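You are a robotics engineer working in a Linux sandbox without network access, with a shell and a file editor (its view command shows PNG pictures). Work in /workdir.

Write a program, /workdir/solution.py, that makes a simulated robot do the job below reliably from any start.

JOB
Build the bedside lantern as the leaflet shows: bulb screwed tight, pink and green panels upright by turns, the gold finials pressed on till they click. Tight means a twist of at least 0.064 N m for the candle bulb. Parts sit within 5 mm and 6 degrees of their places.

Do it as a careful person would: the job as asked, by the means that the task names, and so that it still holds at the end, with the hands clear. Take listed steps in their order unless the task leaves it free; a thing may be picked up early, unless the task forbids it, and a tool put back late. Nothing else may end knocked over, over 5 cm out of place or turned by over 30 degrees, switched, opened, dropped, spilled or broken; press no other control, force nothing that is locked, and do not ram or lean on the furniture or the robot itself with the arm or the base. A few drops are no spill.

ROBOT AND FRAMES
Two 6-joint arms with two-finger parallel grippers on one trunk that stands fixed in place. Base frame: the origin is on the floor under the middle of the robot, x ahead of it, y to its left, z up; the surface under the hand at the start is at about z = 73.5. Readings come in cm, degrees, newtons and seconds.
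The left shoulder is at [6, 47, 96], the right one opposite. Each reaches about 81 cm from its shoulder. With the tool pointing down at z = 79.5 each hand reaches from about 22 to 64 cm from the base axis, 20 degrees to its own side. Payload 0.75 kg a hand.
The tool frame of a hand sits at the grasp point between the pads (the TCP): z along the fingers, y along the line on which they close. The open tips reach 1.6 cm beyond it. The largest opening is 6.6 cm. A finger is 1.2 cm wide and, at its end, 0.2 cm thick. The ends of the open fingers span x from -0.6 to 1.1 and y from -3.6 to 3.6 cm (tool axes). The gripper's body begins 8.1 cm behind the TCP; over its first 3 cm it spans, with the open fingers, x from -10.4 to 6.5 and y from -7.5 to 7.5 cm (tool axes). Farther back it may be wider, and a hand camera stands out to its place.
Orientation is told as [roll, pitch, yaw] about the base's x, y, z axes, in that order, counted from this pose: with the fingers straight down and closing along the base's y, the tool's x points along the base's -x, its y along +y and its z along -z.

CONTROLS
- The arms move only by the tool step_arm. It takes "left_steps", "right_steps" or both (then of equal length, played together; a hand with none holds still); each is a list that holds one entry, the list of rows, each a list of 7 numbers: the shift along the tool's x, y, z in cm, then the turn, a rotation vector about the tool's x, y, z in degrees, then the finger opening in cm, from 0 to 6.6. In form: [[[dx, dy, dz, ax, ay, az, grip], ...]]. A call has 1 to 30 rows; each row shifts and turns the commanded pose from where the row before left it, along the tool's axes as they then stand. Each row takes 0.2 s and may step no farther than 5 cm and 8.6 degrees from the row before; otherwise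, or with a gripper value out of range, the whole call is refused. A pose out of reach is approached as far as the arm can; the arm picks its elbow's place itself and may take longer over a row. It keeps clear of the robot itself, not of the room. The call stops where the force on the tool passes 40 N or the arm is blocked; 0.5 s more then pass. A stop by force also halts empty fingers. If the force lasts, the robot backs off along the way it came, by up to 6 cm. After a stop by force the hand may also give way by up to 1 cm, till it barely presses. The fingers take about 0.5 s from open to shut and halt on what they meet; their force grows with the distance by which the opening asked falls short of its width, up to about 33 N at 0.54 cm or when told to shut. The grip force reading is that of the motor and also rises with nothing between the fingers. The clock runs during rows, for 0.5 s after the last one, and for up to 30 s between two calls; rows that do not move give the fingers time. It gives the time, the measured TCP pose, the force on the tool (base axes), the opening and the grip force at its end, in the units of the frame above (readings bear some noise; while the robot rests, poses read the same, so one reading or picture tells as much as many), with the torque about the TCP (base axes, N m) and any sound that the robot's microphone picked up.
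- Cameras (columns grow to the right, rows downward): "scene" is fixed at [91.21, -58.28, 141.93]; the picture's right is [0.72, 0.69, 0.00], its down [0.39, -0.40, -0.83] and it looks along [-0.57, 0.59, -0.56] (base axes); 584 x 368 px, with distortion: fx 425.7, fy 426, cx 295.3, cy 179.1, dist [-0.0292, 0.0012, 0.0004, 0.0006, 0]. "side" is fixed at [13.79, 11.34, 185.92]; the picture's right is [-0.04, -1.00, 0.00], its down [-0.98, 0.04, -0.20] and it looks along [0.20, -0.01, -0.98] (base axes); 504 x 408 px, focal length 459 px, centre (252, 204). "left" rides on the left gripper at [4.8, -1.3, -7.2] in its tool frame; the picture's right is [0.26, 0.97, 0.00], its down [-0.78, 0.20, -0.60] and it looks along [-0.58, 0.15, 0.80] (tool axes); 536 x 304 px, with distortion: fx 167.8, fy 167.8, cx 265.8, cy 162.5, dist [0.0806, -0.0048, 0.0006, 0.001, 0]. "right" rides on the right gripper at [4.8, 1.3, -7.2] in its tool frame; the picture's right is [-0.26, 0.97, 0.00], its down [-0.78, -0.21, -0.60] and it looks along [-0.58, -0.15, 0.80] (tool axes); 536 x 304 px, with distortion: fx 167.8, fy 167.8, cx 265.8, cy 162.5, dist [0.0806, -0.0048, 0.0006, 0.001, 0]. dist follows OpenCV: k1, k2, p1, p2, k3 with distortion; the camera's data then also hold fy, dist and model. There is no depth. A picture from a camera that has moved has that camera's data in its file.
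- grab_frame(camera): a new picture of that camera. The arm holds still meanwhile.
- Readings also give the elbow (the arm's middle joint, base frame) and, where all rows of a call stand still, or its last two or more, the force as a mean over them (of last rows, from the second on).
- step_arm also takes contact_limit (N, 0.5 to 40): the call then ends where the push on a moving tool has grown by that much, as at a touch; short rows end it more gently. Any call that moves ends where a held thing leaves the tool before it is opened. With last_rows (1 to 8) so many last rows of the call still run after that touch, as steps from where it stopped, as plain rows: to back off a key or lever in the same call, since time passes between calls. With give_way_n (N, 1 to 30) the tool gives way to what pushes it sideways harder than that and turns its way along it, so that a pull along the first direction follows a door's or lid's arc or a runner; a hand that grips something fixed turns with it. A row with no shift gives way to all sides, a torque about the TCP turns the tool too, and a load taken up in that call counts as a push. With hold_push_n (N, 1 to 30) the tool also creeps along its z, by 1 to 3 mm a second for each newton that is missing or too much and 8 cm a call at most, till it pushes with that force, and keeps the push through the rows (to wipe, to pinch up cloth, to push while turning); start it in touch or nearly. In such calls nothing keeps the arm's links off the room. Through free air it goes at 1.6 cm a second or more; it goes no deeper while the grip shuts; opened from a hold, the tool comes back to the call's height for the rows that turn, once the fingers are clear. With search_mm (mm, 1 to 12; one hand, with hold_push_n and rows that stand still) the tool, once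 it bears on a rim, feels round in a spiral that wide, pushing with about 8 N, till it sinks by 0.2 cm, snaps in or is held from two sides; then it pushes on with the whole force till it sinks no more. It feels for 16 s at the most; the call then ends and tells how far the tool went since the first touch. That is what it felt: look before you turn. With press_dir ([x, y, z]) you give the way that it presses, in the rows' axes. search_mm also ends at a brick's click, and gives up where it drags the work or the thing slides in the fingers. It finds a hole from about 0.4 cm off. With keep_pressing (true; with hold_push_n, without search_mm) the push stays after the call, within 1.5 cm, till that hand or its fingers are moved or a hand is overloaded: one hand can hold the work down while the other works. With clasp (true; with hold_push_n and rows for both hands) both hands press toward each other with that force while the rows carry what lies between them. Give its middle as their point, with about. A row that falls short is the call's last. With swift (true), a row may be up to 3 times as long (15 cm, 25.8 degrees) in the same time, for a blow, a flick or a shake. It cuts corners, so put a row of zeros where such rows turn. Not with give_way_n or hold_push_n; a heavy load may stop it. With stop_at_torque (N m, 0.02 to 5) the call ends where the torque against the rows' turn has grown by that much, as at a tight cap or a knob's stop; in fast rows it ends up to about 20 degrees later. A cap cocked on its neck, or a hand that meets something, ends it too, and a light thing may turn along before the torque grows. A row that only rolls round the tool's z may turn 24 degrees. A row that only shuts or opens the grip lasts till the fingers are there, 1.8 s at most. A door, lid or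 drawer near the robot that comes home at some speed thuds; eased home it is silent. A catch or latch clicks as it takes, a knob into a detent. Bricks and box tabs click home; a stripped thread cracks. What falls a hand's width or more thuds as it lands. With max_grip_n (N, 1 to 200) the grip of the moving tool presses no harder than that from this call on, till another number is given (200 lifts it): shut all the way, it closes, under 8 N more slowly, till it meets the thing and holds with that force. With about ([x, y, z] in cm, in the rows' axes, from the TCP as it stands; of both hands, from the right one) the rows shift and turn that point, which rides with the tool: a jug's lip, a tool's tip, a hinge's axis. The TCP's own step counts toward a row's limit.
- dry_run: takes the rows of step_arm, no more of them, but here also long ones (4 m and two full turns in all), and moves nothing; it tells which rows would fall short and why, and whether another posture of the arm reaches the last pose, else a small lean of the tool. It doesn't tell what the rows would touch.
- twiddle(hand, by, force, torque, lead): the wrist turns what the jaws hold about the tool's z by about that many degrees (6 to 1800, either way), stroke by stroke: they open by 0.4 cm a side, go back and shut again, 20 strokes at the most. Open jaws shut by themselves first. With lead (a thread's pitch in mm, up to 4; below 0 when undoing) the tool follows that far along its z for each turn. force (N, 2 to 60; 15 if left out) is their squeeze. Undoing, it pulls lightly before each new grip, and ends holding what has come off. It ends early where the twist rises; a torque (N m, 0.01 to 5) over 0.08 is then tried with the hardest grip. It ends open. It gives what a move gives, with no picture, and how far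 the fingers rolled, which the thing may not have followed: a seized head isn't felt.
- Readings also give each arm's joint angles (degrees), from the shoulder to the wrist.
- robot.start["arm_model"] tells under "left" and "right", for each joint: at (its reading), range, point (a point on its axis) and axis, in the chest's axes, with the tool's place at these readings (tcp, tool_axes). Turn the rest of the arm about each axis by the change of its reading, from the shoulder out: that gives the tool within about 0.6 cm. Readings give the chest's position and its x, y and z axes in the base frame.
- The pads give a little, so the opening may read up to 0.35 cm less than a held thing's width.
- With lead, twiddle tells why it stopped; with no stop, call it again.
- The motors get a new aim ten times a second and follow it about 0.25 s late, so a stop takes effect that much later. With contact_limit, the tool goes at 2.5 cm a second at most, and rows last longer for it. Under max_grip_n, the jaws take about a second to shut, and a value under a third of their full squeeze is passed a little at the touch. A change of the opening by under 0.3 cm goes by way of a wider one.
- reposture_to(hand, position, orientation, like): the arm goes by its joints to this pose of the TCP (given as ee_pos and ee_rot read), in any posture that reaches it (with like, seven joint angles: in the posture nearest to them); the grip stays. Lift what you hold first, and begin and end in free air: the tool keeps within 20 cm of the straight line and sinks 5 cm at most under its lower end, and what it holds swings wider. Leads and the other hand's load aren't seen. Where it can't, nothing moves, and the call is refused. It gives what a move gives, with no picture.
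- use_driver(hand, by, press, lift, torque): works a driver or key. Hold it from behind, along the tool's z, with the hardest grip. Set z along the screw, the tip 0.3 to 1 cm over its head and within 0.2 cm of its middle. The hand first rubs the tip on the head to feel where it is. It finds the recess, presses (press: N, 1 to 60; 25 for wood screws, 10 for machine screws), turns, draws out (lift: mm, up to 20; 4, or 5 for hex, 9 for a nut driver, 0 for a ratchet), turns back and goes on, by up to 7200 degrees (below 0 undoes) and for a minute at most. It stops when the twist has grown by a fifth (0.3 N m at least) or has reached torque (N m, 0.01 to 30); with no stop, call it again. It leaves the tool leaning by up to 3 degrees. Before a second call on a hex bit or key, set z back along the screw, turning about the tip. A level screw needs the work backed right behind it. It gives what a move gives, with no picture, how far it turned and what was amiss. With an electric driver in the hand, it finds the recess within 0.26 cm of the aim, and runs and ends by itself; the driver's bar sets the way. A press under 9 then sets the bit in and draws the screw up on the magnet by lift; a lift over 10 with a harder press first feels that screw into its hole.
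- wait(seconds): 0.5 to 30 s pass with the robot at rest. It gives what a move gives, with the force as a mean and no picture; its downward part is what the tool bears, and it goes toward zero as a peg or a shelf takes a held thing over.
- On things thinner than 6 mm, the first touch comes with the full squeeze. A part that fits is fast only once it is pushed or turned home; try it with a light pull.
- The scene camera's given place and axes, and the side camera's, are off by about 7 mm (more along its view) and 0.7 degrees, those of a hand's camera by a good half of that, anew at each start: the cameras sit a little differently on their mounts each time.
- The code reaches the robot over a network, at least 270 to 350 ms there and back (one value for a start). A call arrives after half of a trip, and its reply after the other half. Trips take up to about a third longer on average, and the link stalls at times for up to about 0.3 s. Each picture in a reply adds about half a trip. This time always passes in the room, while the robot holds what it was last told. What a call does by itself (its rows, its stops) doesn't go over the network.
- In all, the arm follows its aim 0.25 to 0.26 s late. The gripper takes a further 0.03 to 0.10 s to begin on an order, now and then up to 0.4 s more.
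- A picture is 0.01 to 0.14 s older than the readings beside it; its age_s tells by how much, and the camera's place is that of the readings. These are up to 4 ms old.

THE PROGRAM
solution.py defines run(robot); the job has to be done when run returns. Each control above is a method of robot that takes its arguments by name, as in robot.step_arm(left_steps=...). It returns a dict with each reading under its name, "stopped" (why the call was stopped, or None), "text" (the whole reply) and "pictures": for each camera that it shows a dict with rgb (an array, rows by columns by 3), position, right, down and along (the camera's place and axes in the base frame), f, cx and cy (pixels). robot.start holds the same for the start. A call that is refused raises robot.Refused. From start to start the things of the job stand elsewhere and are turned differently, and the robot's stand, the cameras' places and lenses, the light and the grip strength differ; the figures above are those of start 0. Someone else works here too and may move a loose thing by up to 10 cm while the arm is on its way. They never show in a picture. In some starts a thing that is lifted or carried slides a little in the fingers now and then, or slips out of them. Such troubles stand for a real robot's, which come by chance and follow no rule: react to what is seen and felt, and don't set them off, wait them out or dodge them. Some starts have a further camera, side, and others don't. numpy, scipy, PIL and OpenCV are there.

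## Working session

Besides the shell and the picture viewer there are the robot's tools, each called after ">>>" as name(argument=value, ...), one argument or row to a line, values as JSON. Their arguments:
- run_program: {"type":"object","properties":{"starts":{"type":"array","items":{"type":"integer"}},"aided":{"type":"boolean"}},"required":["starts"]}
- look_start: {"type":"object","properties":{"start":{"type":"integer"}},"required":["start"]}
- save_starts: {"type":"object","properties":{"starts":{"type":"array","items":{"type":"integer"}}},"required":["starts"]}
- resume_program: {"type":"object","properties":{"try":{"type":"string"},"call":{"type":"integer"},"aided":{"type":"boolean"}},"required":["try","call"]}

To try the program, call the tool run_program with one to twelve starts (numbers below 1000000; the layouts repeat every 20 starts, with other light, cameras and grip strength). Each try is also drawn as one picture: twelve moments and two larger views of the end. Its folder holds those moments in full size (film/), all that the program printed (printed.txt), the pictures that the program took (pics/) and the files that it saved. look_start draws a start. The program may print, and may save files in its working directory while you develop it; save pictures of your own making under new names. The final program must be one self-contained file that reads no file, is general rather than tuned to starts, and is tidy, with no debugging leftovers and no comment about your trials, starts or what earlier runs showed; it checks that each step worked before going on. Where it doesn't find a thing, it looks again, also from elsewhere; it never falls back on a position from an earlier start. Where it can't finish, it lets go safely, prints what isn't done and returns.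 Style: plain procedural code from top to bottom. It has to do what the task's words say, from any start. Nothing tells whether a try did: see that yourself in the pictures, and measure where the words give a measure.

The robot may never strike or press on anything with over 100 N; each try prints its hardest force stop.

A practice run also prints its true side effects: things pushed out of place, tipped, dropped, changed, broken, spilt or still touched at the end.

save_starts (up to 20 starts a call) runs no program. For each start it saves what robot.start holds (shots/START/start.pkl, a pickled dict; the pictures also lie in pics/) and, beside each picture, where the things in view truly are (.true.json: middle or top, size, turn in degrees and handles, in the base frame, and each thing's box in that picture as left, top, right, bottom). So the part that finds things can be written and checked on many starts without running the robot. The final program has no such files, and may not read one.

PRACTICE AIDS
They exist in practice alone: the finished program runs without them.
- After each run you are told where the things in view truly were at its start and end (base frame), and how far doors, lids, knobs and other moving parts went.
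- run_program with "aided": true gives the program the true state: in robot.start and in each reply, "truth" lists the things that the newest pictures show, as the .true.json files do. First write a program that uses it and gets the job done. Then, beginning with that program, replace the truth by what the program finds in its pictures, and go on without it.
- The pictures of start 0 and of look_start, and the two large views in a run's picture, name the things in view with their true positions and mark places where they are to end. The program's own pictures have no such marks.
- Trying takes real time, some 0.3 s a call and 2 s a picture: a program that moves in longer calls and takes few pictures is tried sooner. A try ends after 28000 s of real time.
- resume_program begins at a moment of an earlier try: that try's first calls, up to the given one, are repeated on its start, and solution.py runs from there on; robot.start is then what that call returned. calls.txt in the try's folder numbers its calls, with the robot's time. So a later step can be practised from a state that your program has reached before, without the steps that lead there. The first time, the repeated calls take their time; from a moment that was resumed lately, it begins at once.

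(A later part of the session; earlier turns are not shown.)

```bash
cd /workdir && cat src/p1.py src/p2.py src/p3.py
```

```text
"""Builds the bedside lantern: bulb, posts, pink panels, green panels, crown, finials.

Lengths are in cm and poses are 4 x 4 matrices in the robot's base frame.  One Kalman filter
holds the poses of all things and the errors of the arms and cameras; every picture corrects it
by matching the outlines of solid models to the colour edges that it shows.
"""
import itertools
import re

import cv2
import numpy as np
from scipy.spatial import ConvexHull, KDTree
from scipy.spatial.transform import Rotation

# ---------------------------------------------------------------- poses

X, Y, Z = np.eye(3)
DEG = np.pi / 180


def shift(x=0.0, y=0.0, z=0.0):
    pose = np.eye(4)
    pose[:3, 3] = x, y, z
    return pose


def turn(vector):
    """Pose that turns by a rotation vector given in radians."""
    pose = np.eye(4)
    pose[:3, :3] = cv2.Rodrigues(np.asarray(vector, float))[0]
    return pose


def spin(degrees):
    return turn(Z * degrees * DEG)


def pitch(degrees):
    return turn(Y * degrees * DEG)


def inverse(pose):
    return np.linalg.inv(pose)


def apply(pose, points):
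    return np.asarray(points, float) @ pose[:3, :3].T + pose[:3, 3]


def rotation_of(pose):
    return Rotation.from_matrix(pose[:3, :3]).as_rotvec()


def heading(vector):
    return np.arctan2(vector[1], vector[0]) / DEG


def length(vectors):
    return np.linalg.norm(vectors, axis=-1)


def unit(vectors):
    return vectors / (length(vectors)[..., None] + 1e-12)


# ---------------------------------------------------------------- arms

SIDES = ("left", "right")
OTHER = {"left": "right", "right": "left"}
SIGN = {"left": -1, "right": 1}
SHOULDER = {"left": np.array([6.0, 47, 96]), "right": np.array([6.0, -47, 96])}
LINKS = np.array([[0, 0, 0], [5.955, 0, 30], [0, 0, 30], [0, 0, 0], [0, 0, 0], [0, 0, 20]])
LINK_MASS = np.array([0, 0.8, 0.7, 0, 0, 0.9])
DOWN = np.diag([-1.0, 1, -1, 1])


def chain(side, angles):
    """Tool pose at these joint angles, each joint's twist, and the weight that turns each joint."""
    pose, axes, points = shift(*SHOULDER[side]), [], []
    for angle, axis, link in zip(angles, [Z * SIGN[side], Y, Y, Z * SIGN[side], Y, Z * SIGN[side]], LINKS):
        axes.append(pose[:3, :3] @ axis)
        points.append(pose[:3, 3])
        pose = pose @ turn(axis * angle) @ shift(*link)
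    axes, points = np.array(axes), np.array(points)
    middles = (points + np.vstack([points[1:], pose[:3, 3]])) / 2
    levers = np.array([LINK_MASS[k:] @ (middles[k:] - points[k]) for k in range(6)])
    load = (np.cross(levers, -Z) * axes).sum(1) / 100
    return pose, np.hstack([np.cross(points, axes), axes]).T, load


def joints_for(side, pose):
    """Joint angles that put the tool at this pose, elbow up."""
    upper, fore, bend = length(LINKS[1]), LINKS[2, 2], np.arctan2(LINKS[1, 0], LINKS[1, 2])
    wrist = apply(pose, -LINKS[5]) - SHOULDER[side]
    reach = length(wrist)
    rise = np.arccos(np.clip((upper ** 2 + reach ** 2 - fore ** 2) / (2 * upper * reach), -1, 1))
    elbow = np.arccos(np.clip((reach ** 2 - upper ** 2 - fore ** 2) / (2 * upper * fore), -1, 1)) + bend
    waist, lift = heading(wrist) * DEG, np.arccos(wrist[2] / reach) - rise - bend
    rest = (turn(Z * waist) @ turn(Y * (lift + elbow))).T @ pose
    roll, twist = np.arctan2(rest[1, 2], rest[0, 2]), np.arctan2(rest[2, 1], -rest[2, 0])
    sign = SIGN[side]
    return np.array([sign * waist, lift, elbow, sign * roll, np.arccos(np.clip(rest[2, 2], -1, 1)), sign * twist])


def read_pose(reply, side):
    pose = shift(*reply[side + "_ee_pos"])
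    pose[:3, :3] = Rotation.from_euler("xyz", reply[side + "_ee_rot"], degrees=True).as_matrix()
    return pose @ DOWN


# ---------------------------------------------------------------- shapes

COLOURS = {"red": (115, 25, 22), "teal": (85, 100, 93), "wood": (175, 135, 80), "cream": (195, 170, 110),
           "gold": (115, 85, 20), "white": (140, 135, 127), "pink": (150, 110, 108), "green": (120, 125, 75),
           "steel": (80, 88, 82), "maroon": (45, 13, 12), "black": (12, 12, 11), "other": (110, 105, 95)}
COLOUR_INDEX = {name: k for k, name in enumerate(COLOURS)}
CHROMA = np.array([[1, -1, 0], [0, 1, -1], [0.12, 0.12, 0.12]], np.float32)
PALETTE = np.array(list(COLOURS.values()), np.float32) @ CHROMA.T

PANELS = ("pink", "green")
MAT_TOP, TABLE_TOP = 74.4, 73.5
MAT_HALF = np.array([15.1, 42.6])
RING = 8.0
CORNERS = [spin(60 * k) @ shift(RING) for k in range(6)]
SLOTS = [spin(60 * k + 30) @ shift(RING * np.cos(30 * DEG)) @ spin(90) for k in range(6)]


def solid(colour, points, traced=True):
    """A convex piece: its faces, and samples of its edges with the normals of the two faces at each."""
    hull = ConvexHull(points)
    samples = []
    for face, (corners, neighbours) in enumerate(zip(hull.simplices, hull.neighbors)):
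        for k, other in enumerate(neighbours):
            normals = hull.equations[[face, other], :3]
            if face < other and normals[0] @ normals[1] < 0.99999:
                start, end = points[np.delete(corners, k)]
                count = int(length(end - start) / 0.6) + 1
                step = (end - start) / count
                along = start + (np.arange(count)[:, None] + 0.5) * step
                samples.append(np.hstack([along, np.tile([*step, *normals.ravel()], (count, 1))]))
    return {"colour": COLOUR_INDEX[colour], "faces": np.unique(hull.equations.round(6), axis=0),
            "edges": np.vstack(samples) if traced else np.zeros((0, 12)), "points": points,
            "cloud": np.vstack([points, np.vstack(samples)[:, :3]])}


def lathe(colour, profile, at=np.eye(4), sides=20, traced=True):
    angles = np.arange(sides) * 2 * np.pi / sides
    points = [[radius * np.cos(a), radius * np.sin(a), z] for radius, z in profile for a in angles]
    return solid(colour, apply(at, points), traced)


def block(colour, half_x, half_y, low, high, at=np.eye(4), traced=True):
    corners = list(itertools.product((-half_x, half_x), (-half_y, half_y), (low, high)))
    return solid(colour, apply(at, corners), traced)


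def finger(sign):
    """A finger, with its pad in the plane y = 0."""
    tip = np.array([[0.682, 0.06, 1.835], [-0.262, 0.002, 1.667], [1.441, 1.781, -2], [-1.591, 0.373, -2],
                    [1.441, 0.373, -2], [-0.8, 1.781, -2]])
    root = np.array([[x, y, z] for x in (-1.8, 1.7) for y, z in ((0.5, -2), (1.8, -2), (2.7, -3), (3.4, -6), (0.5, -6))])
    return [solid("black", tip * [1, sign, 1]), solid("black", root * [1, sign, 1], False)]


def panel(colour):
    return [block("red", 2.93, 0.21, 0, 13.5),
            *[block(colour, 2.5, 0.005, 1.2, 12.9, shift(0, y)) for y in (-0.21, 0.21)]]


def shape(solids):
    points = np.vstack([piece["points"] for piece in solids])
    cloud = np.vstack([piece["cloud"] for piece in solids])
    cloud = cloud[np.unique((cloud / 0.5).round(), axis=0, return_index=True)[1]]
    return {"solids": solids, "edges": np.vstack([piece["edges"] for piece in solids]),
            "piece": np.concatenate([np.full(len(piece["edges"]), k) for k, piece in enumerate(solids)]),
            "points": points, "cloud": cloud, "low": points.min(0), "high": points.max(0)}


SHAPES = {kind: shape(solids) for kind, solids in {
    "mat": [block("teal", *MAT_HALF, -0.01, 0), block("cream", *(MAT_HALF + 1), -0.9, -0.01, traced=False),
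            block("wood", *(MAT_HALF + [5, 20]), -2, -0.9, traced=False)],
    "base": [lathe("red", [(10.33, 0), (10.33, 1.86), (10.17, 2)], sides=6),
             lathe("white", [(1.34, 2), (1.34, 5.4)]), lathe("white", [(1.61, 2), (1.61, 3.3)]),
             *[lathe("red", [(0.92, 2), (0.92, 3.97)], corner) for corner in CORNERS],
             *[block("red", 3.1, 0.8, 2, 3.4, slot) for slot in SLOTS]],
    "crown": [*[piece for colour, low, high in (("maroon", 0, -0.01), ("red", 1, 0)) for piece in (
                  *[lathe(colour, [(1.1, 1.05 * low), (1.1, 1.06 + high)], corner) for corner in CORNERS],
                  *[block(colour, 3.3, 0.59, 0.96 * low, 0.97 + high, slot) for slot in SLOTS],
                  *[block(colour, 7.2, 0.29, 0.17 + 0.64 * low, 0.82 + high, spin(60 * k)) for k in range(3)])],
              lathe("maroon", [(1.21, 0), (1.21, 1.05)]), lathe("maroon", [(0.87, 1), (0.87, 2.9)]),
              lathe("red", [(0.87, 2.9), (1.2, 3.17), (0.61, 3.85)])],
    "post": [lathe("red", [(0.42, 0), (0.42, 2)]), lathe("red", [(0.7, 1.96), (0.7, 13.76)]),
             lathe("red", [(0.32, 13.5), (0.32, 15.63), (0.08, 16.06)]),
             lathe("gold", [(0.73, 2.7), (0.73, 3.05)]), lathe("gold", [(0.73, 12.65), (0.73, 13.03)])],
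    "cup": [lathe("wood", [(1.06, 0), (1.06, 1.6)])],
    "pink": panel("pink"),
    "green": panel("green"),
    "stand": [block("wood", 2.47, 0.86, 0, 1.32)],
    "finial": [lathe("gold", [(0.84, 0), (0.84, 1.15)]),
               lathe("gold", [(0.78, 1.15), (0.92, 1.42), (0.74, 1.85), (0.44, 2.13), (0.1, 2.38)])],
    "bulb": [lathe("steel", [(0.62, 0), (0.62, 2.2)]),
             lathe("white", [(0.97, 2.2), (1.77, 4.2), (1.77, 5.8), (0.81, 8.2), (0.1, 8.85)])],
    "ring": [lathe("wood", [(1.45, 0), (1.45, 1.4)])],
    "hand": [block("black", 2.6, 7.5, -12, -8.1), block("black", 3.2, 3.2, -24, -12),
             block("black", 2.2, 2.8, -11, -7, shift(4.4)), block("black", 4.2, 2.6, -16, -9, shift(-6.3))],
    "forearm": [block("black", 3, 3, -30, 2)],
    "finger-": finger(-1),
    "finger+": finger(1),
}.items()}


# ---------------------------------------------------------------- what is known

STATE_SIZE = 6 * 56
PLAY = np.array([0.06, 0.06, 0.06, 0.1, 0.1, 0.1])     # degrees of error that come and go in each joint
FADE = 10                                              # degrees of travel over which they change
known = {}      # the filter: "mean" and "cov" of the corrections to all poses
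things = {}     # name -> kind, parent, pose in the parent, and place in the filter
arms = {}       # side -> joint readings, commanded pose, opening and what the hand holds


class Trouble(Exception):
    """A step didn't work."""


def declare(name, spread, kind=None, parent=None, pose=np.eye(4), pivot=None):
    """Enters a thing into the filter, or enters it anew.

    The spread tells how unsure its pose is, along and about the parent's axes: 3 x cm, 3 x degrees."""
    taken = {thing["slot"].start for other, thing in things.items() if other != name}
    first = min(set(range(0, STATE_SIZE, 6)) - taken)
    slot, pivot = slice(first, first + 6), pose[:3, 3] if pivot is None else pivot
    things[name] = {"kind": kind, "parent": parent, "pivot": pivot, "pose": shift(*-pivot) @ pose, "slot": slot}
    known["mean"][slot] = known["cov"][slot] = known["cov"][:, slot] = 0
    loosen(name, spread)


def loosen(name, spread):
    slot = things[name]["slot"]
    known["cov"][slot, slot] += np.diag(spread) ** 2


def joint_errors(side, load):
    offset, flex, play = (known["mean"][things[f"{side} {what}"]["slot"]] for what in ("offset", "flex", "play"))
    return (offset + flex * load + play) * DEG


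def locate(name):
    """True pose of a thing or hand, and how its twist follows from the filter's state."""
    if name is None:
        return np.eye(4), np.zeros((6, STATE_SIZE))
    if name in SIDES:
        angles = arms[name]["angles"]
        load = chain(name, angles)[2]
        pose, twists, _ = chain(name, angles + joint_errors(name, load))
        jacobian = np.zeros((6, STATE_SIZE))
        for what, gain in (("offset", 1), ("flex", load), ("play", 1)):
            jacobian[:, things[f"{name} {what}"]["slot"]] = twists * gain * DEG
        return pose, jacobian
    if name not in things:
        raise Trouble(f"the {name} isn't to be seen")
    thing = things[name]
    pose, jacobian = locate(thing["parent"])
    change = known["mean"][thing["slot"]]
    pose = pose @ shift(*thing["pivot"] + change[:3])
    axes = pose[:3, :3]
    jacobian[:, thing["slot"]] = np.block([[axes, np.cross(pose[:3, 3], axes.T).T * DEG], [0 * axes, axes * DEG]])
    return pose @ turn(change[3:] * DEG) @ thing["pose"], jacobian


def pose_of(name):
    return locate(name)[0]


def present(name):
    """Whether it is known where a thing is."""
    return name is None or name in SIDES or (name in things and present(things[name]["parent"]))


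def bodies():
    return [name for name, thing in things.items() if thing["kind"] and present(name)]


def family(name):
    """A thing and all that rests on it."""
    return [name] + [member for other in things if things[other]["parent"] == name for member in family(other)]


def loose(name):
    return things[name]["parent"] in (None, "mat")


def carrier(name):
    """The hand that a thing rides on, if any."""
    parent = things[name]["parent"]
    return parent if parent in SIDES or parent is None else carrier(parent)


# ---------------------------------------------------------------- pictures

def camera_pose(picture):
    pose = shift(*picture["position"])
    pose[:3, :3] = np.transpose([picture["right"], picture["down"], picture["along"]])
    return pose


def project(picture, eye, points):
    """Pixels of these points, and which of them lie in the picture."""
    local = apply(inverse(eye), points)
    depth = np.maximum(local[..., 2], 1e-3)
    x, y = np.clip(local[..., 0] / depth, -2.2, 2.2), np.clip(local[..., 1] / depth, -2.2, 2.2)
    k1, k2, p1, p2, _ = picture["dist"] if picture.get("dist") is not None else np.zeros(5)
    r2 = x * x + y * y
    gain = 1 + k1 * r2 + k2 * r2 * r2
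    u = picture["f"] * (x * gain + 2 * p1 * x * y + p2 * (r2 + 2 * x * x)) + picture["cx"]
    v = picture.get("fy", picture["f"]) * (y * gain + p1 * (r2 + 2 * y * y) + 2 * p2 * x * y) + picture["cy"]
    height, width = picture["rgb"].shape[:2]
    inside = (local[..., 2] > 1) & (u > 2) & (u < width - 3) & (v > 2) & (v < height - 3)
    return np.stack([u, v], -1).astype(np.float32), inside


def sample(image, pixels):
    return cv2.remap(image, pixels[..., 0], pixels[..., 1], cv2.INTER_CUBIC, borderMode=cv2.BORDER_REPLICATE)


def ramp(value, low, high):
    return np.clip((value - low) / (high - low), 0, 1)


def likeness(chroma, colour):
    """How surely each pixel has this colour."""
    warm, yellow, light = np.moveaxis(chroma, -1, 0)
    total = light / CHROMA[2, 0] + 30
    warm, yellow = warm / total, yellow / total
    if colour == "teal":
        return ramp(warm, -0.005, -0.025) * ramp(yellow, 0.1, 0.07)
    if colour == "red":
        return ramp(warm - 1.2 * yellow, 0.015, 0.05)
    if colour == "pink":
        return ramp(warm - 1.2 * yellow, 0.015, 0.05) * ramp(warm, 0.26, 0.18)
    if colour == "green":
        return ramp(yellow, 0.06, 0.09) * ramp(warm, 0.035, 0.015)
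    if colour == "white":
        return ramp(abs(warm), 0.04, 0.02) * ramp(yellow, 0.07, 0.045) * ramp(total, 300, 420)
    if colour == "wood":
        return ramp(yellow, 0.08, 0.11) * ramp(warm, 0.05, 0.08) * ramp(warm, 0.25, 0.2)
    return ramp(yellow - 0.5 * warm, 0.09, 0.14) * ramp(warm, -0.02, 0.02)


def cast(origin, targets, poses):
    """For rays from origin through targets: where each first meets a body (1 at the target), and its colour."""
    nearest = np.full(len(targets), np.inf)
    colour = np.full(len(targets), COLOUR_INDEX["other"])
    for name, pose in poses.items():
        model = SHAPES[things[name]["kind"]]
        start = apply(inverse(pose), origin)
        rays = (targets - origin) @ pose[:3, :3] + 1e-12
        ends = (model["low"] - start) / rays, (model["high"] - start) / rays
        close = np.flatnonzero(np.minimum(*ends).max(1) <= np.maximum(*ends).min(1))
        for piece in model["solids"] if len(close) else ():
            slope = rays[close] @ piece["faces"][:, :3].T + 1e-12
            reach = -(piece["faces"] @ [*start, 1]) / slope
            enter, leave = np.where(slope < 0, reach, -np.inf).max(1), np.where(slope > 0, reach, np.inf).min(1)
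            hit = (enter < leave) & (enter > 0) & (enter < nearest[close])
            nearest[close[hit]], colour[close[hit]] = enter[hit], piece["colour"]
    return nearest, colour


def outlines(picture, eye, names):
    """Samples of the outlines that the named bodies should show, with the colour step across each."""
    poses = {name: pose_of(name) for name in bodies()}
    origin, columns = eye[:3, 3], []
    for k, name in enumerate(names):
        model, pose = SHAPES[things[name]["kind"]], poses[name]
        point, step, first, second = np.split(model["edges"], 4, axis=1)
        ray = point - apply(inverse(pose), origin)
        rim = (ray * first).sum(1) * (ray * second).sum(1) < 0
        rim[rim] = project(picture, eye, apply(pose, point[rim]))[1]
        across = np.cross(step[rim], unit(ray[rim]))
        normal = unit(across * np.sign((across * (first + second)[rim]).sum(1))[:, None])
        colour = np.array([piece["colour"] for piece in model["solids"]])[model["piece"][rim]]
        columns.append((np.full(rim.sum(), k), point[rim], normal, length(across), colour,
                        apply(pose, point[rim]), normal @ pose[:3, :3].T))
    owner, point, normal, span, colour, world, outward = (np.concatenate(column) for column in zip(*columns))
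    pixel = 0.01 / (length(project(picture, eye, world + 0.01 * outward)[0] - project(picture, eye, world)[0]) + 1e-6)
    probes = world + np.array([-0.8, 0.8, -2.4, 2.4])[:, None, None] * outward * pixel[:, None]
    depth, seen = (result.reshape(4, -1) for result in cast(origin, probes.reshape(-1, 3), poses))
    behind = (depth - 1) * length(world - origin)
    step = PALETTE[seen[0]] - PALETTE[seen[1]]
    paper = np.array([COLOUR_INDEX.get(things[name]["kind"], -1) for name in names])[owner]
    own = ((seen[0] == colour) & (behind[0] > -1.5)) | ((seen[0] == paper) & (behind[0] > -5))
    keep = own & (behind[1] > -0.6) & (length(step) > 22)
    weight = np.minimum(span / pixel, 4) / 4 * np.where((seen[0] == seen[2]) & (seen[1] == seen[3]), 1, 0.25)
    edges = {"owner": owner, "point": point, "normal": normal, "pixel": pixel, "weight": weight,
             "step": step / (length(step)[:, None] ** 2 + 1e-6), "inner": seen[0], "outer": seen[1]}
    return {key: value[keep] for key, value in edges.items()}


def place_edges(edges, names, camera):
    """The samples as they now lie, and how a change of the state would shift each across its outline."""
    eye, eye_jacobian = locate(camera)
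    poses, jacobians = (np.array(column) for column in zip(*map(locate, names)))
    poses = poses[edges["owner"]]
    world = np.einsum("nij,nj->ni", poses[:, :3, :3], edges["point"]) + poses[:, :3, 3]
    outward = np.einsum("nij,nj->ni", poses[:, :3, :3], edges["normal"])
    levers = np.hstack([outward, np.cross(world, outward)]) / edges["pixel"][:, None]
    rows = np.zeros((len(world), STATE_SIZE))
    for k, jacobian in enumerate(jacobians):
        rows[edges["owner"] == k] = levers[edges["owner"] == k] @ (jacobian - eye_jacobian)
    return eye, world, outward * edges["pixel"][:, None], rows


def seek_edges(picture, eye, world, outward, edges, radius):
    """How many pixels outward of each sample its colour step lies, and whether there is one."""
    offsets = np.linspace(-1, 1, 33) * radius[:, None]
    half = np.maximum(0.8, radius / 12)[:, None]
    inner, outer = (sample(picture["chroma"], project(picture, eye, world[:, None] + at[..., None] * outward[:, None])[0])
                    for at in (offsets - half, offsets + half))
    response = np.einsum("nsc,nc->ns", inner - outer, edges["step"])
    peaks = np.zeros_like(response)
    peaks[:, 1:-1] = response[:, 1:-1] * (response[:, 1:-1] >= np.maximum(response[:, :-2], response[:, 2:]))
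    peaks /= 0.25 + np.maximum(inner[..., 2], outer[..., 2]) / 48
    best = np.argmax(np.minimum(peaks, 0.3 + 0.2 * peaks) * np.exp(-0.7 * np.linspace(-1, 1, 33) ** 2), 1)
    offset, peak = offsets[np.arange(len(world)), best], peaks[np.arange(len(world)), best]
    inside = sample(picture["chroma"], project(picture, eye, (world + (offset[:, None] - 3) * outward)[None])[0])[0]
    return offset, (peak > 0.1) & ((edges["inner"] != COLOUR_INDEX["teal"]) | (likeness(inside, "teal") > 0.3))


def correct(picture, camera, names):
    """Corrects the filter by a picture, seeking the outlines widely at first and then ever more narrowly."""
    prior, cov = known["mean"].copy(), known["cov"]
    drift = np.inf
    for scale in (2.5, 1.6, 1.0, 0.6, 0.35, 0.2, 0, 0, 0):
        if drift > 1.5:
            edges, drift = outlines(picture, pose_of(camera), names), 0
        if len(edges["owner"]) == 0:
            return {}
        eye, world, outward, rows = place_edges(edges, names, camera)
        used = np.flatnonzero(abs(rows).sum(0) * np.diag(cov) > 0)
        rows, gain = rows[:, used], cov[:, used]
        radius = np.clip(scale * np.sqrt(abs((rows @ gain[used]) * rows).sum(1)), 2.5, 36)
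        offset, found = seek_edges(picture, eye, world, outward, edges, radius)
        target, miss = offset + rows @ (known["mean"] - prior)[used], offset
        for softness in (0.6, 0.35, 0.25):
            weight = found * edges["weight"] / ((softness * radius) ** 2 + miss ** 2) / 2
            information = rows.T @ (rows * weight[:, None])
            mix = gain @ np.linalg.inv(np.eye(len(used)) + information @ gain[used])
            change = mix @ (rows.T @ (weight * target))
            miss = target - rows @ change[used]
        known["mean"] = prior + change
        moved = np.percentile(abs(miss - offset), 99)
        drift += moved
        if radius.max() == 2.5 and moved < 0.25:
            break
    cov = cov - mix @ information @ gain.T
    known["cov"] = (cov + cov.T) / 2
    good = edges["weight"] * found * (abs(miss) < 1.2)
    due, met = (np.bincount(edges["owner"], amount, len(names)) for amount in (edges["weight"], good))
    return {name: (due[k], met[k] / due[k]) for k, name in enumerate(names) if due[k] > 0}


def prepare(picture, camera):
    """Adds the colour differences to a picture."""
    rgb = cv2.GaussianBlur(picture["rgb"].astype(np.float32), (0, 0), 0.5)
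    return {**picture, "camera": camera, "chroma": rgb @ CHROMA.T}


def take_readings(reply):
    for side in SIDES:
        arm = arms[side]
        arm["read"] = read_pose(reply, side)
        arm["opening"] = reply[side + "_opening"]
        arm["force"] = np.array(reply[side + "_contact_force"])
        set_angles(side, joints_for(side, arm["read"]))
        for sign, mark in ((-1, "-"), (1, "+")):
            things[f"{side} finger{mark}"]["pivot"] = Y * sign * arm["opening"] / 2


def set_angles(side, angles):
    """Takes new joint readings; the play that was measured in the joints fades as they move."""
    arm, slot = arms[side], things[side + " play"]["slot"]
    kept = np.exp(-abs(angles - arm.get("angles", angles)).max() / (FADE * DEG))
    arm["angles"] = angles
    known["mean"][slot] *= kept
    known["cov"][slot] *= kept
    known["cov"][:, slot] *= kept
    loosen(side + " play", PLAY * np.sqrt(1 - kept ** 2))


def set_up(start):
    things.clear()
    known.update(mean=np.zeros(STATE_SIZE), cov=np.zeros((STATE_SIZE, STATE_SIZE)), snapped=False, busy="right",
                 done=set(), faint=[])
    for side in SIDES:
        mount = inverse(read_pose(start, side)) @ camera_pose(start["pictures"][side])
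        arms[side] = {"mount": mount, "held": None, "grip": 6.6, "way": np.ones(6), "aim": None, "watching": False}
        declare(side + " offset", [0.6, 0.6, 0.8, 2, 2, 3])
        declare(side + " flex", [0, 0.2, 0.2, 0.5, 0.5, 0])
        declare(side + " play", PLAY)
        declare(side + " camera", [0.35, 0.35, 0.6, 0.4, 0.4, 0.4], parent=side, pose=mount)
        for mark in "-+":
            declare(f"{side} finger{mark}", [0, 0.02, 0, 0, 0, 0], "finger" + mark, side)
    take_readings(start)
```

```bash
cd /workdir && cat src/p4.py src/p5.py
```

```text
# ---------------------------------------------------------------- finding things

CELL = 0.4
GRID = np.stack(np.meshgrid(np.arange(6, 84, CELL), np.arange(-80, 80, CELL), indexing="ij"), -1)


def ring_of(radius, z, count=8, phase=0):
    angles = phase * DEG + np.arange(count) * 2 * np.pi / count
    return np.stack([radius * np.cos(angles), radius * np.sin(angles), np.full(count, z)], 1)


def frame_of(margin):
    half_x, half_y = MAT_HALF + margin
    return np.array([[sign * half_x, y, 0] for sign in (-1, 1) for y in np.linspace(-40, 40, 14)]
                    + [[x, sign * half_y, 0] for sign in (-1, 1) for x in np.linspace(-13, 13, 9)])


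def paper_probes(colour):
    face = np.array([[x, 0, z] for x in (-1.8, 0, 1.8) for z in (3, 6, 9, 12)])
    rim = np.array([[x, 0, z] for x in (-2.7, 2.7) for z in (3, 6, 9, 12)] + [[x, 0, 13.2] for x in (-2, 0, 2)])
    return [(colour, 1, face), ("red", 0.5, rim), ("red", -0.5, rim * [1.45, 1, 1])]


# For each kind: a colour, whether it is due (+) or not (-), and the points where that holds.
PROBES = {
    "mat": [("teal", 0.5, frame_of(-0.6)), ("teal", 0.5, frame_of(-2)),
            ("teal", -0.5, frame_of(0.6)), ("teal", -0.5, frame_of(2))],
    "base": [("red", 0.5, ring_of(9.6, 2, 6)), ("red", 0.5, ring_of(4.5, 2, 6)), ("red", -0.5, ring_of(10, 2, 6, 30)),
             ("white", 0.5, ring_of(1, 5))],
    "crown": [("red", 0.5, ring_of(8.5, 1, 6)), ("red", 0.5, ring_of(6.9, 1, 6, 30)),
              ("red", -0.5, ring_of(4.4, 1, 6, 30)), ("red", -0.5, ring_of(8.6, 1, 6, 30))],
    "pink": paper_probes("pink"),
    "green": paper_probes("green"),
    "post": [("red", 1, np.array([[0, 0, z] for z in (4, 6, 8, 10, 12)])),
             ("red", -0.7, np.vstack([ring_of(1.6, z) for z in (4, 8, 12)]))],
    "bulb": [("white", 1, np.vstack([ring_of(0.7, z, 4) for z in (4.5, 6, 7.5)])),
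             ("white", -1, np.vstack([ring_of(3.2, z) for z in (4.5, 6)]))],
    "ring": [("wood", 1, ring_of(1.1, 1.5)), ("wood", -0.6, ring_of(0.2, 1.5, 3)), ("wood", -0.4, ring_of(2.2, 1.5))],
    "finial": [("gold", 1, np.vstack([ring_of(0.4, z, 4) for z in (0.5, 1.5)])), ("gold", -1, ring_of(1.9, 1))],
}


def turned(first, last, step, pose=np.eye(4)):
    return [spin(angle) @ pose for angle in np.arange(first, last, step)]


def lying(middle, radius, slope=0):
    return turned(0, 360, 15, shift(z=radius) @ pitch(90 + slope) @ shift(z=-middle))


# For each kind, the ways in which it may rest on the table.
UPRIGHT = [np.eye(4)]
RESTS = {"base": [turned(0, 60, 4)], "crown": [turned(0, 60, 4)], "ring": [UPRIGHT],
         "pink": [turned(0, 180, 10)], "green": [turned(0, 180, 10)], "bulb": [UPRIGHT, lying(4.2, 1.77, -15)],
         "post": [UPRIGHT, lying(8, 0.73)], "finial": [UPRIGHT, lying(1.1, 0.85)]}


def ground(points):
    """Height of what lies under these points: the mat or the table."""
    if "mat" not in things:
        return np.full(points.shape[:-1], MAT_TOP)
    mat = pose_of("mat")
    return np.where((abs((points[..., :2] - mat[:2, 3]) @ mat[:2, :2]) < MAT_HALF + 1).all(-1), MAT_TOP, TABLE_TOP)


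def recall(picture):
    """Sets the arm that took a picture as it then stood, and notes where its camera was."""
    side, picture["eye"] = picture["camera"], camera_pose(picture)
    if side in SIDES:
        set_angles(side, joints_for(side, picture["eye"] @ inverse(arms[side]["mount"])))
        picture["eye"] = pose_of(side + " camera")


def unexplained(picture):
    """Mask of the pixels that show neither a known body nor the black robot."""
    recall(picture)
    mask = (picture["chroma"][..., 2] > 8).astype(np.float32)
    for name in bodies():
        for piece in SHAPES[things[name]["kind"]]["solids"] if name != "mat" else ():
            pixels, inside = project(picture, picture["eye"], apply(pose_of(name), piece["points"]))
            if inside.any():
                cv2.fillConvexPoly(mask, cv2.convexHull(pixels.round().astype(np.int32)), 0)
    return cv2.erode(mask, np.ones((3, 3)))


def score_map(kind, pictures, rests):
    """For each cell of the table: how well the colours agree with this kind there, and in which of these poses."""
    masks = [unexplained(picture) for picture in pictures]
    colours = {colour for colour, _, _ in PROBES[kind]}
    maps = [{colour: np.dstack([likeness(picture["chroma"], colour) * mask, mask]) for colour in colours}
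            for picture, mask in zip(pictures, masks)]
    layers, scores = {}, []
    for rest in rests:
        score = np.zeros(GRID.shape[:2], np.float32)
        for colour, weight, points in PROBES[kind]:
            for x, y, z in apply(rest, points):
                level = round(2 * z) / 2
                if (colour, level) not in layers:
                    plane = np.dstack([GRID, ground(GRID) + level])
                    total = np.array([0.1, 0.6], np.float32)
                    for picture, images in zip(pictures, maps):
                        pixels, inside = project(picture, picture["eye"], plane)
                        total = total + np.clip(sample(images[colour], pixels), 0, 1) * inside[..., None]
                    layers[colour, level] = total[..., 0] / total[..., 1]
                score += weight / len(points) * np.roll(layers[colour, level], (-round(x / CELL), -round(y / CELL)), (0, 1))
        scores.append(score)
    return np.max(scores, 0), np.argmax(scores, 0)


def proposals(kind, pictures, rests):
    """Poses of things of this kind that the pictures may show, the likeliest first."""
    score, choice = score_map(kind, pictures, rests)
    if "mat" in things:
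        on_mat = (GRID - pose_of("mat")[:2, 3]) @ pose_of("mat")[:2, :2]
        score *= ramp(((abs(on_mat) - MAT_HALF) / [12, 24]).max(2), 1, 0) ** 0.5
    while score.max() > 0.2:
        cell = np.unravel_index(np.argmax(score), score.shape)
        yield shift(*GRID[cell], ground(GRID[cell])) @ rests[choice[cell]]
        score[length(GRID - GRID[cell]) < max(2.0, SHAPES[kind]["high"][0])] = 0


def learn_from(picture, names=None):
    side = picture["camera"]
    recall(picture)
    names = [name for name in names or bodies() if "finger" not in name or carrier(name) == side]
    return correct(picture, side + " camera", names)


def snapshot():
    return known["mean"].copy(), known["cov"].copy(), dict(things)


def go_back(saved):
    known["mean"], known["cov"] = saved[0].copy(), saved[1].copy()
    things.clear()
    things.update(saved[2])


def agreement(names, pictures):
    """How much outline of these things the pictures should show, and the share of it that they do."""
    saved = snapshot()
    matches = [match for picture in pictures for match in learn_from(picture, names).values()]
    go_back(saved)
    due = sum(amount for amount, _ in matches)
    return due, sum(amount * share for amount, share in matches) / (due + 5)


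def paper_of(name, pictures):
    """The colour that a panel's paper shows in these pictures."""
    points = apply(pose_of(name), [[x, 0, z] for x in np.linspace(-2, 2, 5) for z in np.linspace(2, 12, 11)])
    votes = dict.fromkeys(PANELS, 0)
    for picture in pictures:
        recall(picture)
        origin = picture["eye"][:3, 3]
        pixels, inside = project(picture, picture["eye"], points[None])
        hidden = cast(origin, points, {other: pose_of(other) for other in bodies() if other != name})[0] < 1
        facing = ramp(abs(unit(points - origin) @ pose_of(name)[:3, 1]), 0.06, 0.3)
        for colour in PANELS:
            votes[colour] += (likeness(sample(picture["chroma"], pixels), colour) * inside * ~hidden * facing).sum()
    note("paper", name, votes["pink"], votes["green"])
    return max(votes, key=votes.get) if max(votes.values()) > 2 + 1.5 * min(votes.values()) else None


def fit(name, parent, pose, pictures):
    """Enters a thing near this pose and fits it to the pictures.  Gives the share of its outline that they show."""
    kind = name.split()[0]
    spread = [0.05, 0.05, 0.1, 1, 1, 1] if parent else [0.4, 0.4, 0.02, 0, 0, 15 if kind == "finial" else 6]
    declare(name, spread, kind, parent, pose, apply(pose, Z * SHAPES[kind]["high"][2] / 2 * (parent is None)))
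    for picture in pictures:
        learn_from(picture, family(name))
    return agreement(family(name), pictures)[1] * (kind not in PANELS or paper_of(name, pictures) == kind)


def try_rests(name, pictures):
    """Tries whether a loose finial fits the pictures better when it stands or lies in another way."""
    middle = apply(pose_of(name), 1.1 * Z)
    before, best = snapshot(), (agreement([name], pictures)[1] + 0.01, snapshot())
    for rest in UPRIGHT + RESTS["finial"][1][::3]:
        share = fit(name, None, shift(*middle[:2], ground(middle)) @ rest, pictures)
        if share > best[0]:
            best = share, snapshot()
        go_back(before)
    go_back(best[1])
    note("rests", name, best[0], pose_of(name)[:3, 2])


def overlaps(name):
    """Whether a thing on the table takes the room of another."""
    def points_of(other):
        return apply(pose_of(other), SHAPES[things[other]["kind"]]["cloud"])
    others = [points_of(other) for other in bodies() if other.split()[0] in RESTS and other not in family(name)]
    return bool(others) and np.mean(KDTree(np.vstack(others)).query(points_of(name))[0] < 0.6) > 0.3


def find(names, pictures, seats):
    """Enters things of one kind under these names, where the pictures show some that aren't yet known."""
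    kind, fits = names[0].split()[0], []
    groups = [((None, pose) for rests in [rests] for pose in proposals(kind, pictures, rests)) for rests in RESTS[kind]]
    for group in groups + [seats]:
        wanted = len(names) - sum(share > 0.7 and kind != "finial" for share, _, _ in fits)
        for parent, pose in itertools.islice(group, max(0, 2 * wanted + 4)):
            if wanted <= 0:
                break
            for each in turned(0, 360, 60 if len(family(names[0])) > 1 else 360):
                saved = snapshot()
                fits.append((fit(names[0], parent, pose @ each, pictures), parent, pose @ each))
                note("find", names[0], fits[-1][0], pose_of(names[0])[:3, 3], pose[2, 2])
                go_back(saved)
                wanted -= fits[-1][0] > 0.7
    for share, parent, pose in sorted(fits, key=lambda entry: -entry[0]):
        saved, name = snapshot(), next((name for name in names if name not in things), None)
        if name and share > 0.4 and (fit(name, parent, pose, pictures) < 0.55 or (parent is None and overlaps(name))):
            go_back(saved)
# ---------------------------------------------------------------- moving

REACH = 59.7                                               # from the shoulder to the wrist
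LIMITS = np.array([[-170, -95, 20, -100, 12, -165], [170, 67, 170, 100, 120, 165]]) * DEG
SAG = np.array([0, 1.55, 1.2, 5.3, 3.3, 0])                # degrees that each joint yields to the arm's weight
FRICTION = np.array([0.12, 0.21, 0.46, 0.1, 0.16, 0.12])   # degrees by which each joint trails its aim
DRAG = np.array([0, 0.82, 0, 0, 0, 0])                     # and how that grows with the weight
STIFFNESS = np.array([43, 265, 227, 10, 37, 10]) * 100.0   # N cm per radian


def listen(reply):
    """Notes whether a finial has snapped on, or has popped off again."""
    for sound in re.findall("snap|click|pop", " ".join(re.findall("heard:.*", reply.get("text", "")))):
        known["snapped"] = sound != "pop"
    return reply


def call(robot, control, **arguments):
    try:
        take_readings(reply := listen(getattr(robot, control)(**arguments)))
    except robot.Refused as refusal:
        raise Trouble(f"a move was refused: {refusal}") from refusal
    return reply


def wanted_readings(side, pose):
    angles = joints_for(side, pose)
    return angles - joint_errors(side, chain(side, angles)[2])


def stretch(side, pose):
    return length(apply(pose, -LINKS[5]) - SHOULDER[side])


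def reachable(side, pose):
    angles = joints_for(side, pose)
    return stretch(side, pose) <= REACH + 0.01 and (angles > LIMITS[0]).all() and (angles < LIMITS[1]).all()


def leaned(side, pose, pivot):
    """This pose, leaned toward the shoulder about a pivot just as far as is needed to reach it."""
    axis = unit(np.cross(Z, SHOULDER[side] - pivot))
    for _ in range(20):
        excess = stretch(side, pose) - REACH
        if excess < 0.005:
            break
        pose = shift(*pivot) @ turn(axis * excess / length(apply(pose, -LINKS[5]) - pivot)) @ shift(*-pivot) @ pose
    return pose


def command_for(side, readings):
    """The pose to command so that the soft joints, moving on as they last did, come to these readings."""
    load = chain(side, readings)[2]
    angles = readings + (arms[side]["way"] * (FRICTION + DRAG * abs(load)) - SAG * load) * DEG
    angles[2] = max(angles[2], LIMITS[0, 2])
    return chain(side, angles)[0]


def resume_control(robot, side):
    """Sets the commanded pose anew, to where the arm now stands."""
    arm = arms[side]
    for _ in range(4):
        arm["command"], arm["aim"] = command_for(side, arm["angles"]), None
        position, angles = arm["command"][:3, 3], np.insert(joints_for(side, arm["command"]) / DEG, 2, 0)
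        orientation = Rotation.from_matrix((arm["command"] @ DOWN)[:3, :3]).as_euler("xyz", degrees=True)
        try:
            call(robot, "reposture_to", hand=side, position=position.tolist(), orientation=orientation.tolist(),
                 like=angles.tolist())
            return
        except Trouble:
            call(robot, "step_arm", **{side + "_steps": [rows_to(side, shift(z=2) @ arm["command"])]})


def rows_to(side, command):
    arm, rows = arms[side], []
    change = inverse(arm["command"]) @ command
    rotation = rotation_of(change)
    count = int(max(length(change[:3, 3]) / 4.9, length(rotation) / (8.4 * DEG))) + 1
    for k in range(count):
        step = apply(turn(-rotation * k / count), change[:3, 3] / count)
        rows.append([*step.tolist(), *(rotation / count / DEG).tolist(), float(arm["grip"])])
    arm["command"] = command
    return rows


def eased(side, waypoints, pace):
    """Joint readings, one set per row, along these waypoints: at most pace cm a row, slower at both ends."""
    waypoints = np.array(waypoints)
    poses = [chain(side, angles)[0] for angles in waypoints]
    costs = [max(length(b[:3, 3] - a[:3, 3]), length(rotation_of(inverse(a) @ b)) / DEG / 2.2,
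                 abs(after - before).max() / DEG / 3.5, 1e-6) / pace
             for a, b, before, after in zip(poses, poses[1:], waypoints, waypoints[1:])]
    marks = np.concatenate([[0], np.cumsum(costs)])
    count = int(marks[-1] + 2 * min(1, marks[-1]) ** 0.5) + 1
    speeds = np.minimum(np.minimum(np.arange(count) + 1, np.arange(count, 0, -1) - 0.4) / 3, 1)
    times = np.cumsum(speeds) / speeds.sum() * marks[-1]
    return np.transpose([np.interp(times, marks, column) for column in waypoints.T])


def rows_along(side, path, pace):
    """Rows that take the hand through a list of true poses."""
    arm, rows = arms[side], []
    here = arm["angles"] if arm["aim"] is None else arm["aim"]
    for readings in eased(side, [here] + [wanted_readings(side, pose) for pose in path], pace):
        arm["way"] = np.where(abs(readings - here) > 0.01 * DEG, np.sign(readings - here), arm["way"])
        rows += rows_to(side, command_for(side, readings))
        here = readings
    arm["aim"] = here
    return rows


def play(robot, side, rows, **options):
    known["busy"] = side
    for first in range(0, len(rows), 30):
        reply = call(robot, "step_arm", **{side + "_steps": [rows[first:first + 30]]}, **options)
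        if reply["stopped"] or "out of reach" in reply["text"]:
            resume_control(robot, side)
            raise Trouble(f"the {side} arm was stopped: {reply['stopped'] or 'out of reach'}")


def follow(robot, side, path, pace=3.2, onward=False):
    """Takes the hand through a list of poses: from where it is, or onward from where it was last aimed."""
    if not onward:
        arms[side]["aim"] = None
    play(robot, side, rows_along(side, path, pace))


def push(robot, side, force, point):
    """Has the hand push down on a point that it touches, without pushing it sideways."""
    arm = arms[side]
    torques = chain(side, arm["angles"])[1].T @ [0, 0, -force, *np.cross(point, -force * Z)]
    arm["way"] = np.clip(torques / force / 3, -1, 1)
    angles = joints_for(side, command_for(side, arm["angles"]))
    play(robot, side, rows_to(side, chain(side, angles + torques / STIFFNESS)[0]))


def set_grip(robot, side, opening, **options):
    arms[side]["grip"] = opening
    play(robot, side, [[0, 0, 0, 0, 0, 0, float(opening)]], **options)


def look(robot, side, free=True):
    """Takes a picture and corrects the filter by it.  After a free move, also learns how the arm's aim drifts."""
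    arm = arms[side]
    picture = prepare(listen(robot.grab_frame(camera=side))["pictures"][side], side)
    loosen(side + " offset", [0.02] * 6)
    picture["match"] = learn_from(picture)
    if free and arm["aim"] is not None:
        gain = 0.2 / max(1, length((arm["read"] - chain(side, arm["aim"])[0])[:3, 3]) / 0.5)
        arm["command"] = chain(side, joints_for(side, arm["command"]) + gain * (arm["angles"] - arm["aim"]))[0]
    arm["aim"] = None
    return picture


# ---------------------------------------------------------------- keeping clear

SAFE_HEIGHT = MAT_TOP + 21.5
RIM = np.array([[x, y, 0] for x in np.linspace(-1, 1, 65) for y in np.linspace(-1, 1, 175)
                if max(abs(x), abs(y)) == 1]) * [*MAT_HALF + 1, 0]
LEAFLET = np.array([[18 + 0.6 * z, y, z] for y in np.arange(-40, 41, 2.0) for z in np.arange(0, 26, 2.0)])


def obstacles(*ignored):
    """Points on everything that stands in the room."""
    clouds = [apply(pose_of(name), SHAPES[things[name]["kind"]]["cloud"]) for name in bodies()
              if name != "mat" and name not in ignored and not carrier(name)]
    return np.vstack([*clouds, apply(pose_of("mat"), np.vstack([RIM, LEAFLET]))])


def outfit(opening, load=None):
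    """The shapes that move with a hand, each with its pose in the tool frame; load is one more such pair."""
    parts = [("hand", np.eye(4)), ("finger-", shift(0, -opening / 2)), ("finger+", shift(0, opening / 2))]
    return parts + [load] if load else parts


def load_of(side):
    name = arms[side]["held"]
    return name and (things[name]["kind"], inverse(pose_of(side)) @ pose_of(name))


def lowest(pose, parts):
    return min(apply(pose @ at, SHAPES[kind]["points"])[:, 2].min() for kind, at in parts)


def clearance(side, pose, parts, cloud):
    """How far the forearm and what moves with the hand keep from these points, up to 2 cm."""
    angles = joints_for(side, pose)
    forearm = shift(*apply(pose, -LINKS[5])) @ turn(Z * SIGN[side] * angles[0]) @ turn(Y * (angles[1] + angles[2]))
    least = 2.0
    for kind, at in [("forearm", forearm)] + [(kind, pose @ at) for kind, at in parts]:
        model, local = SHAPES[kind], apply(inverse(at), cloud)
        local = local[((local > model["low"] - least) & (local < model["high"] + least)).all(1)]
        for piece in model["solids"] if len(local) else ():
            least = min(least, (local @ piece["faces"][:, :3].T + piece["faces"][:, 3]).max(1).min())
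    return least


def rising(side, pose, parts, depth):
    """Poses from this one up to the safe height; where the reach ends, they lean about a point below."""
    path, pivot = [pose], (pose @ parts[-1][1])[:3, 3] - Z * depth
    while lowest(path[-1], parts) < SAFE_HEIGHT and len(path) < 30:
        rise = 1.5 * len(path)
        path.append(leaned(side, shift(z=rise) @ pose, pivot + Z * rise))
    return path


def way_up(side, pose, parts, cloud):
    """The roomiest path from this pose to the safe height, and what its narrows cost."""
    best = np.inf, rising(side, pose, parts, 0)
    for aside, depth in itertools.product((0, 2.5, -2.5) if parts[-1][0] in PANELS else (0,), (0, 300)):
        path = [pose @ shift(0, aside * k / 2) for k in range(2) if aside]
        path += rising(side, pose @ shift(0, aside), parts, depth)
        cost = 0.1 * abs(aside)
        for step in path:
            room = clearance(side, step, parts, cloud) if reachable(side, step) else -9
            cost += 0.3 * max(0, 1.3 - room) ** 2 + 20 * max(0, 0.15 - room)
            if cost >= best[0]:
                break
        else:
            best = cost, path
        if best[0] < 0.25:
            break
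    return best


def joint_line(side, start, end):
    first, last = np.clip([joints_for(side, start), joints_for(side, end)], *LIMITS)
    return [chain(side, angles)[0] for angles in np.linspace(first, last, int(abs(last - first).max() / (4 * DEG)) + 2)]


def crossing(side, start, goal, parts):
    """A path between two poses at the safe height that keeps above it."""
    floor = min(SAFE_HEIGHT, lowest(start, parts), lowest(goal, parts)) - 0.7
    for rise in (0, 2, 5, 10, 15):
        ends = [leaned(side, shift(z=rise) @ pose, pose[:3, 3] - 300 * Z) for pose in (start, goal)]
        line = joint_line(side, *ends)
        if min(lowest(pose, parts) for pose in line) > floor:
            break
    return line + [goal]


def rise(robot, side, pace=2.4):
    """Takes the hand, and what it holds, up to the safe height."""
    parts = outfit(arms[side]["opening"], load_of(side))
    path = way_up(side, pose_of(side), parts, obstacles())[1]
    if len(path) > 1:
        follow(robot, side, path[1:], pace)


def cross(robot, side, goal, opening=None):
    """Takes the hand to a pose at or above the safe height, and opens it on the way."""
    parts = outfit(arms[side]["opening"], load_of(side))
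    if lowest(pose_of(side), parts) < SAFE_HEIGHT - 1:
        rise(robot, side)
    arms[side].update(grip=arms[side]["grip"] if opening is None else opening, watching=False)
    follow(robot, side, crossing(side, pose_of(side), goal, parts))


def hand_over(side, point, tilt=0, twist=0):
    """Tool pose at a point, facing away from the shoulder (or twisted from that) and tilted outward."""
    return shift(*point) @ spin(heading(point - SHOULDER[side]) + twist) @ pitch(-tilt) @ DOWN


def park(robot, side):
    pose = hand_over(side, np.array([30.0, -44 * SIGN[side], 112]))
    if length(pose_of(side)[:3, 3] - pose[:3, 3]) > 4:
        cross(robot, side, pose)


def make_room(robot, side, spot):
    """Parks a hand, unless it is watching well away from this spot."""
    if not arms[side]["watching"] or length((pose_of(side)[:3, 3] - spot)[:2]) < 24:
        park(robot, side)


def watch(robot, side):
    """Brings a hand to where its camera sees the base from the side."""
    way = (pose_of("base")[:3, 3] - SHOULDER[side]) * [1, 1, 0]
    pose = hand_over(side, SHOULDER[side] + way - 29 * unit(way) + 7 * Z, 38)
    if length(way) > 50 and reachable(side, pose) and length(pose_of(side)[:3, 3] - pose[:3, 3]) > 4:
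        cross(robot, side, pose, 6.6)
        arms[side]["watching"] = True


def view_of(side, point, distance, twist=0):
    """Tool pose from which the hand's camera sees a point well clear of the fingers."""
    pose = hand_over(side, point, -10, twist - 0.8 * heading(point - SHOULDER[side]))
    pose = leaned(side, pose @ shift(-4.8 + 0.2 * distance, 0, 7.2 - distance), point)
    return rising(side, pose, outfit(6.6, load_of(side)), 300)[-1]
```

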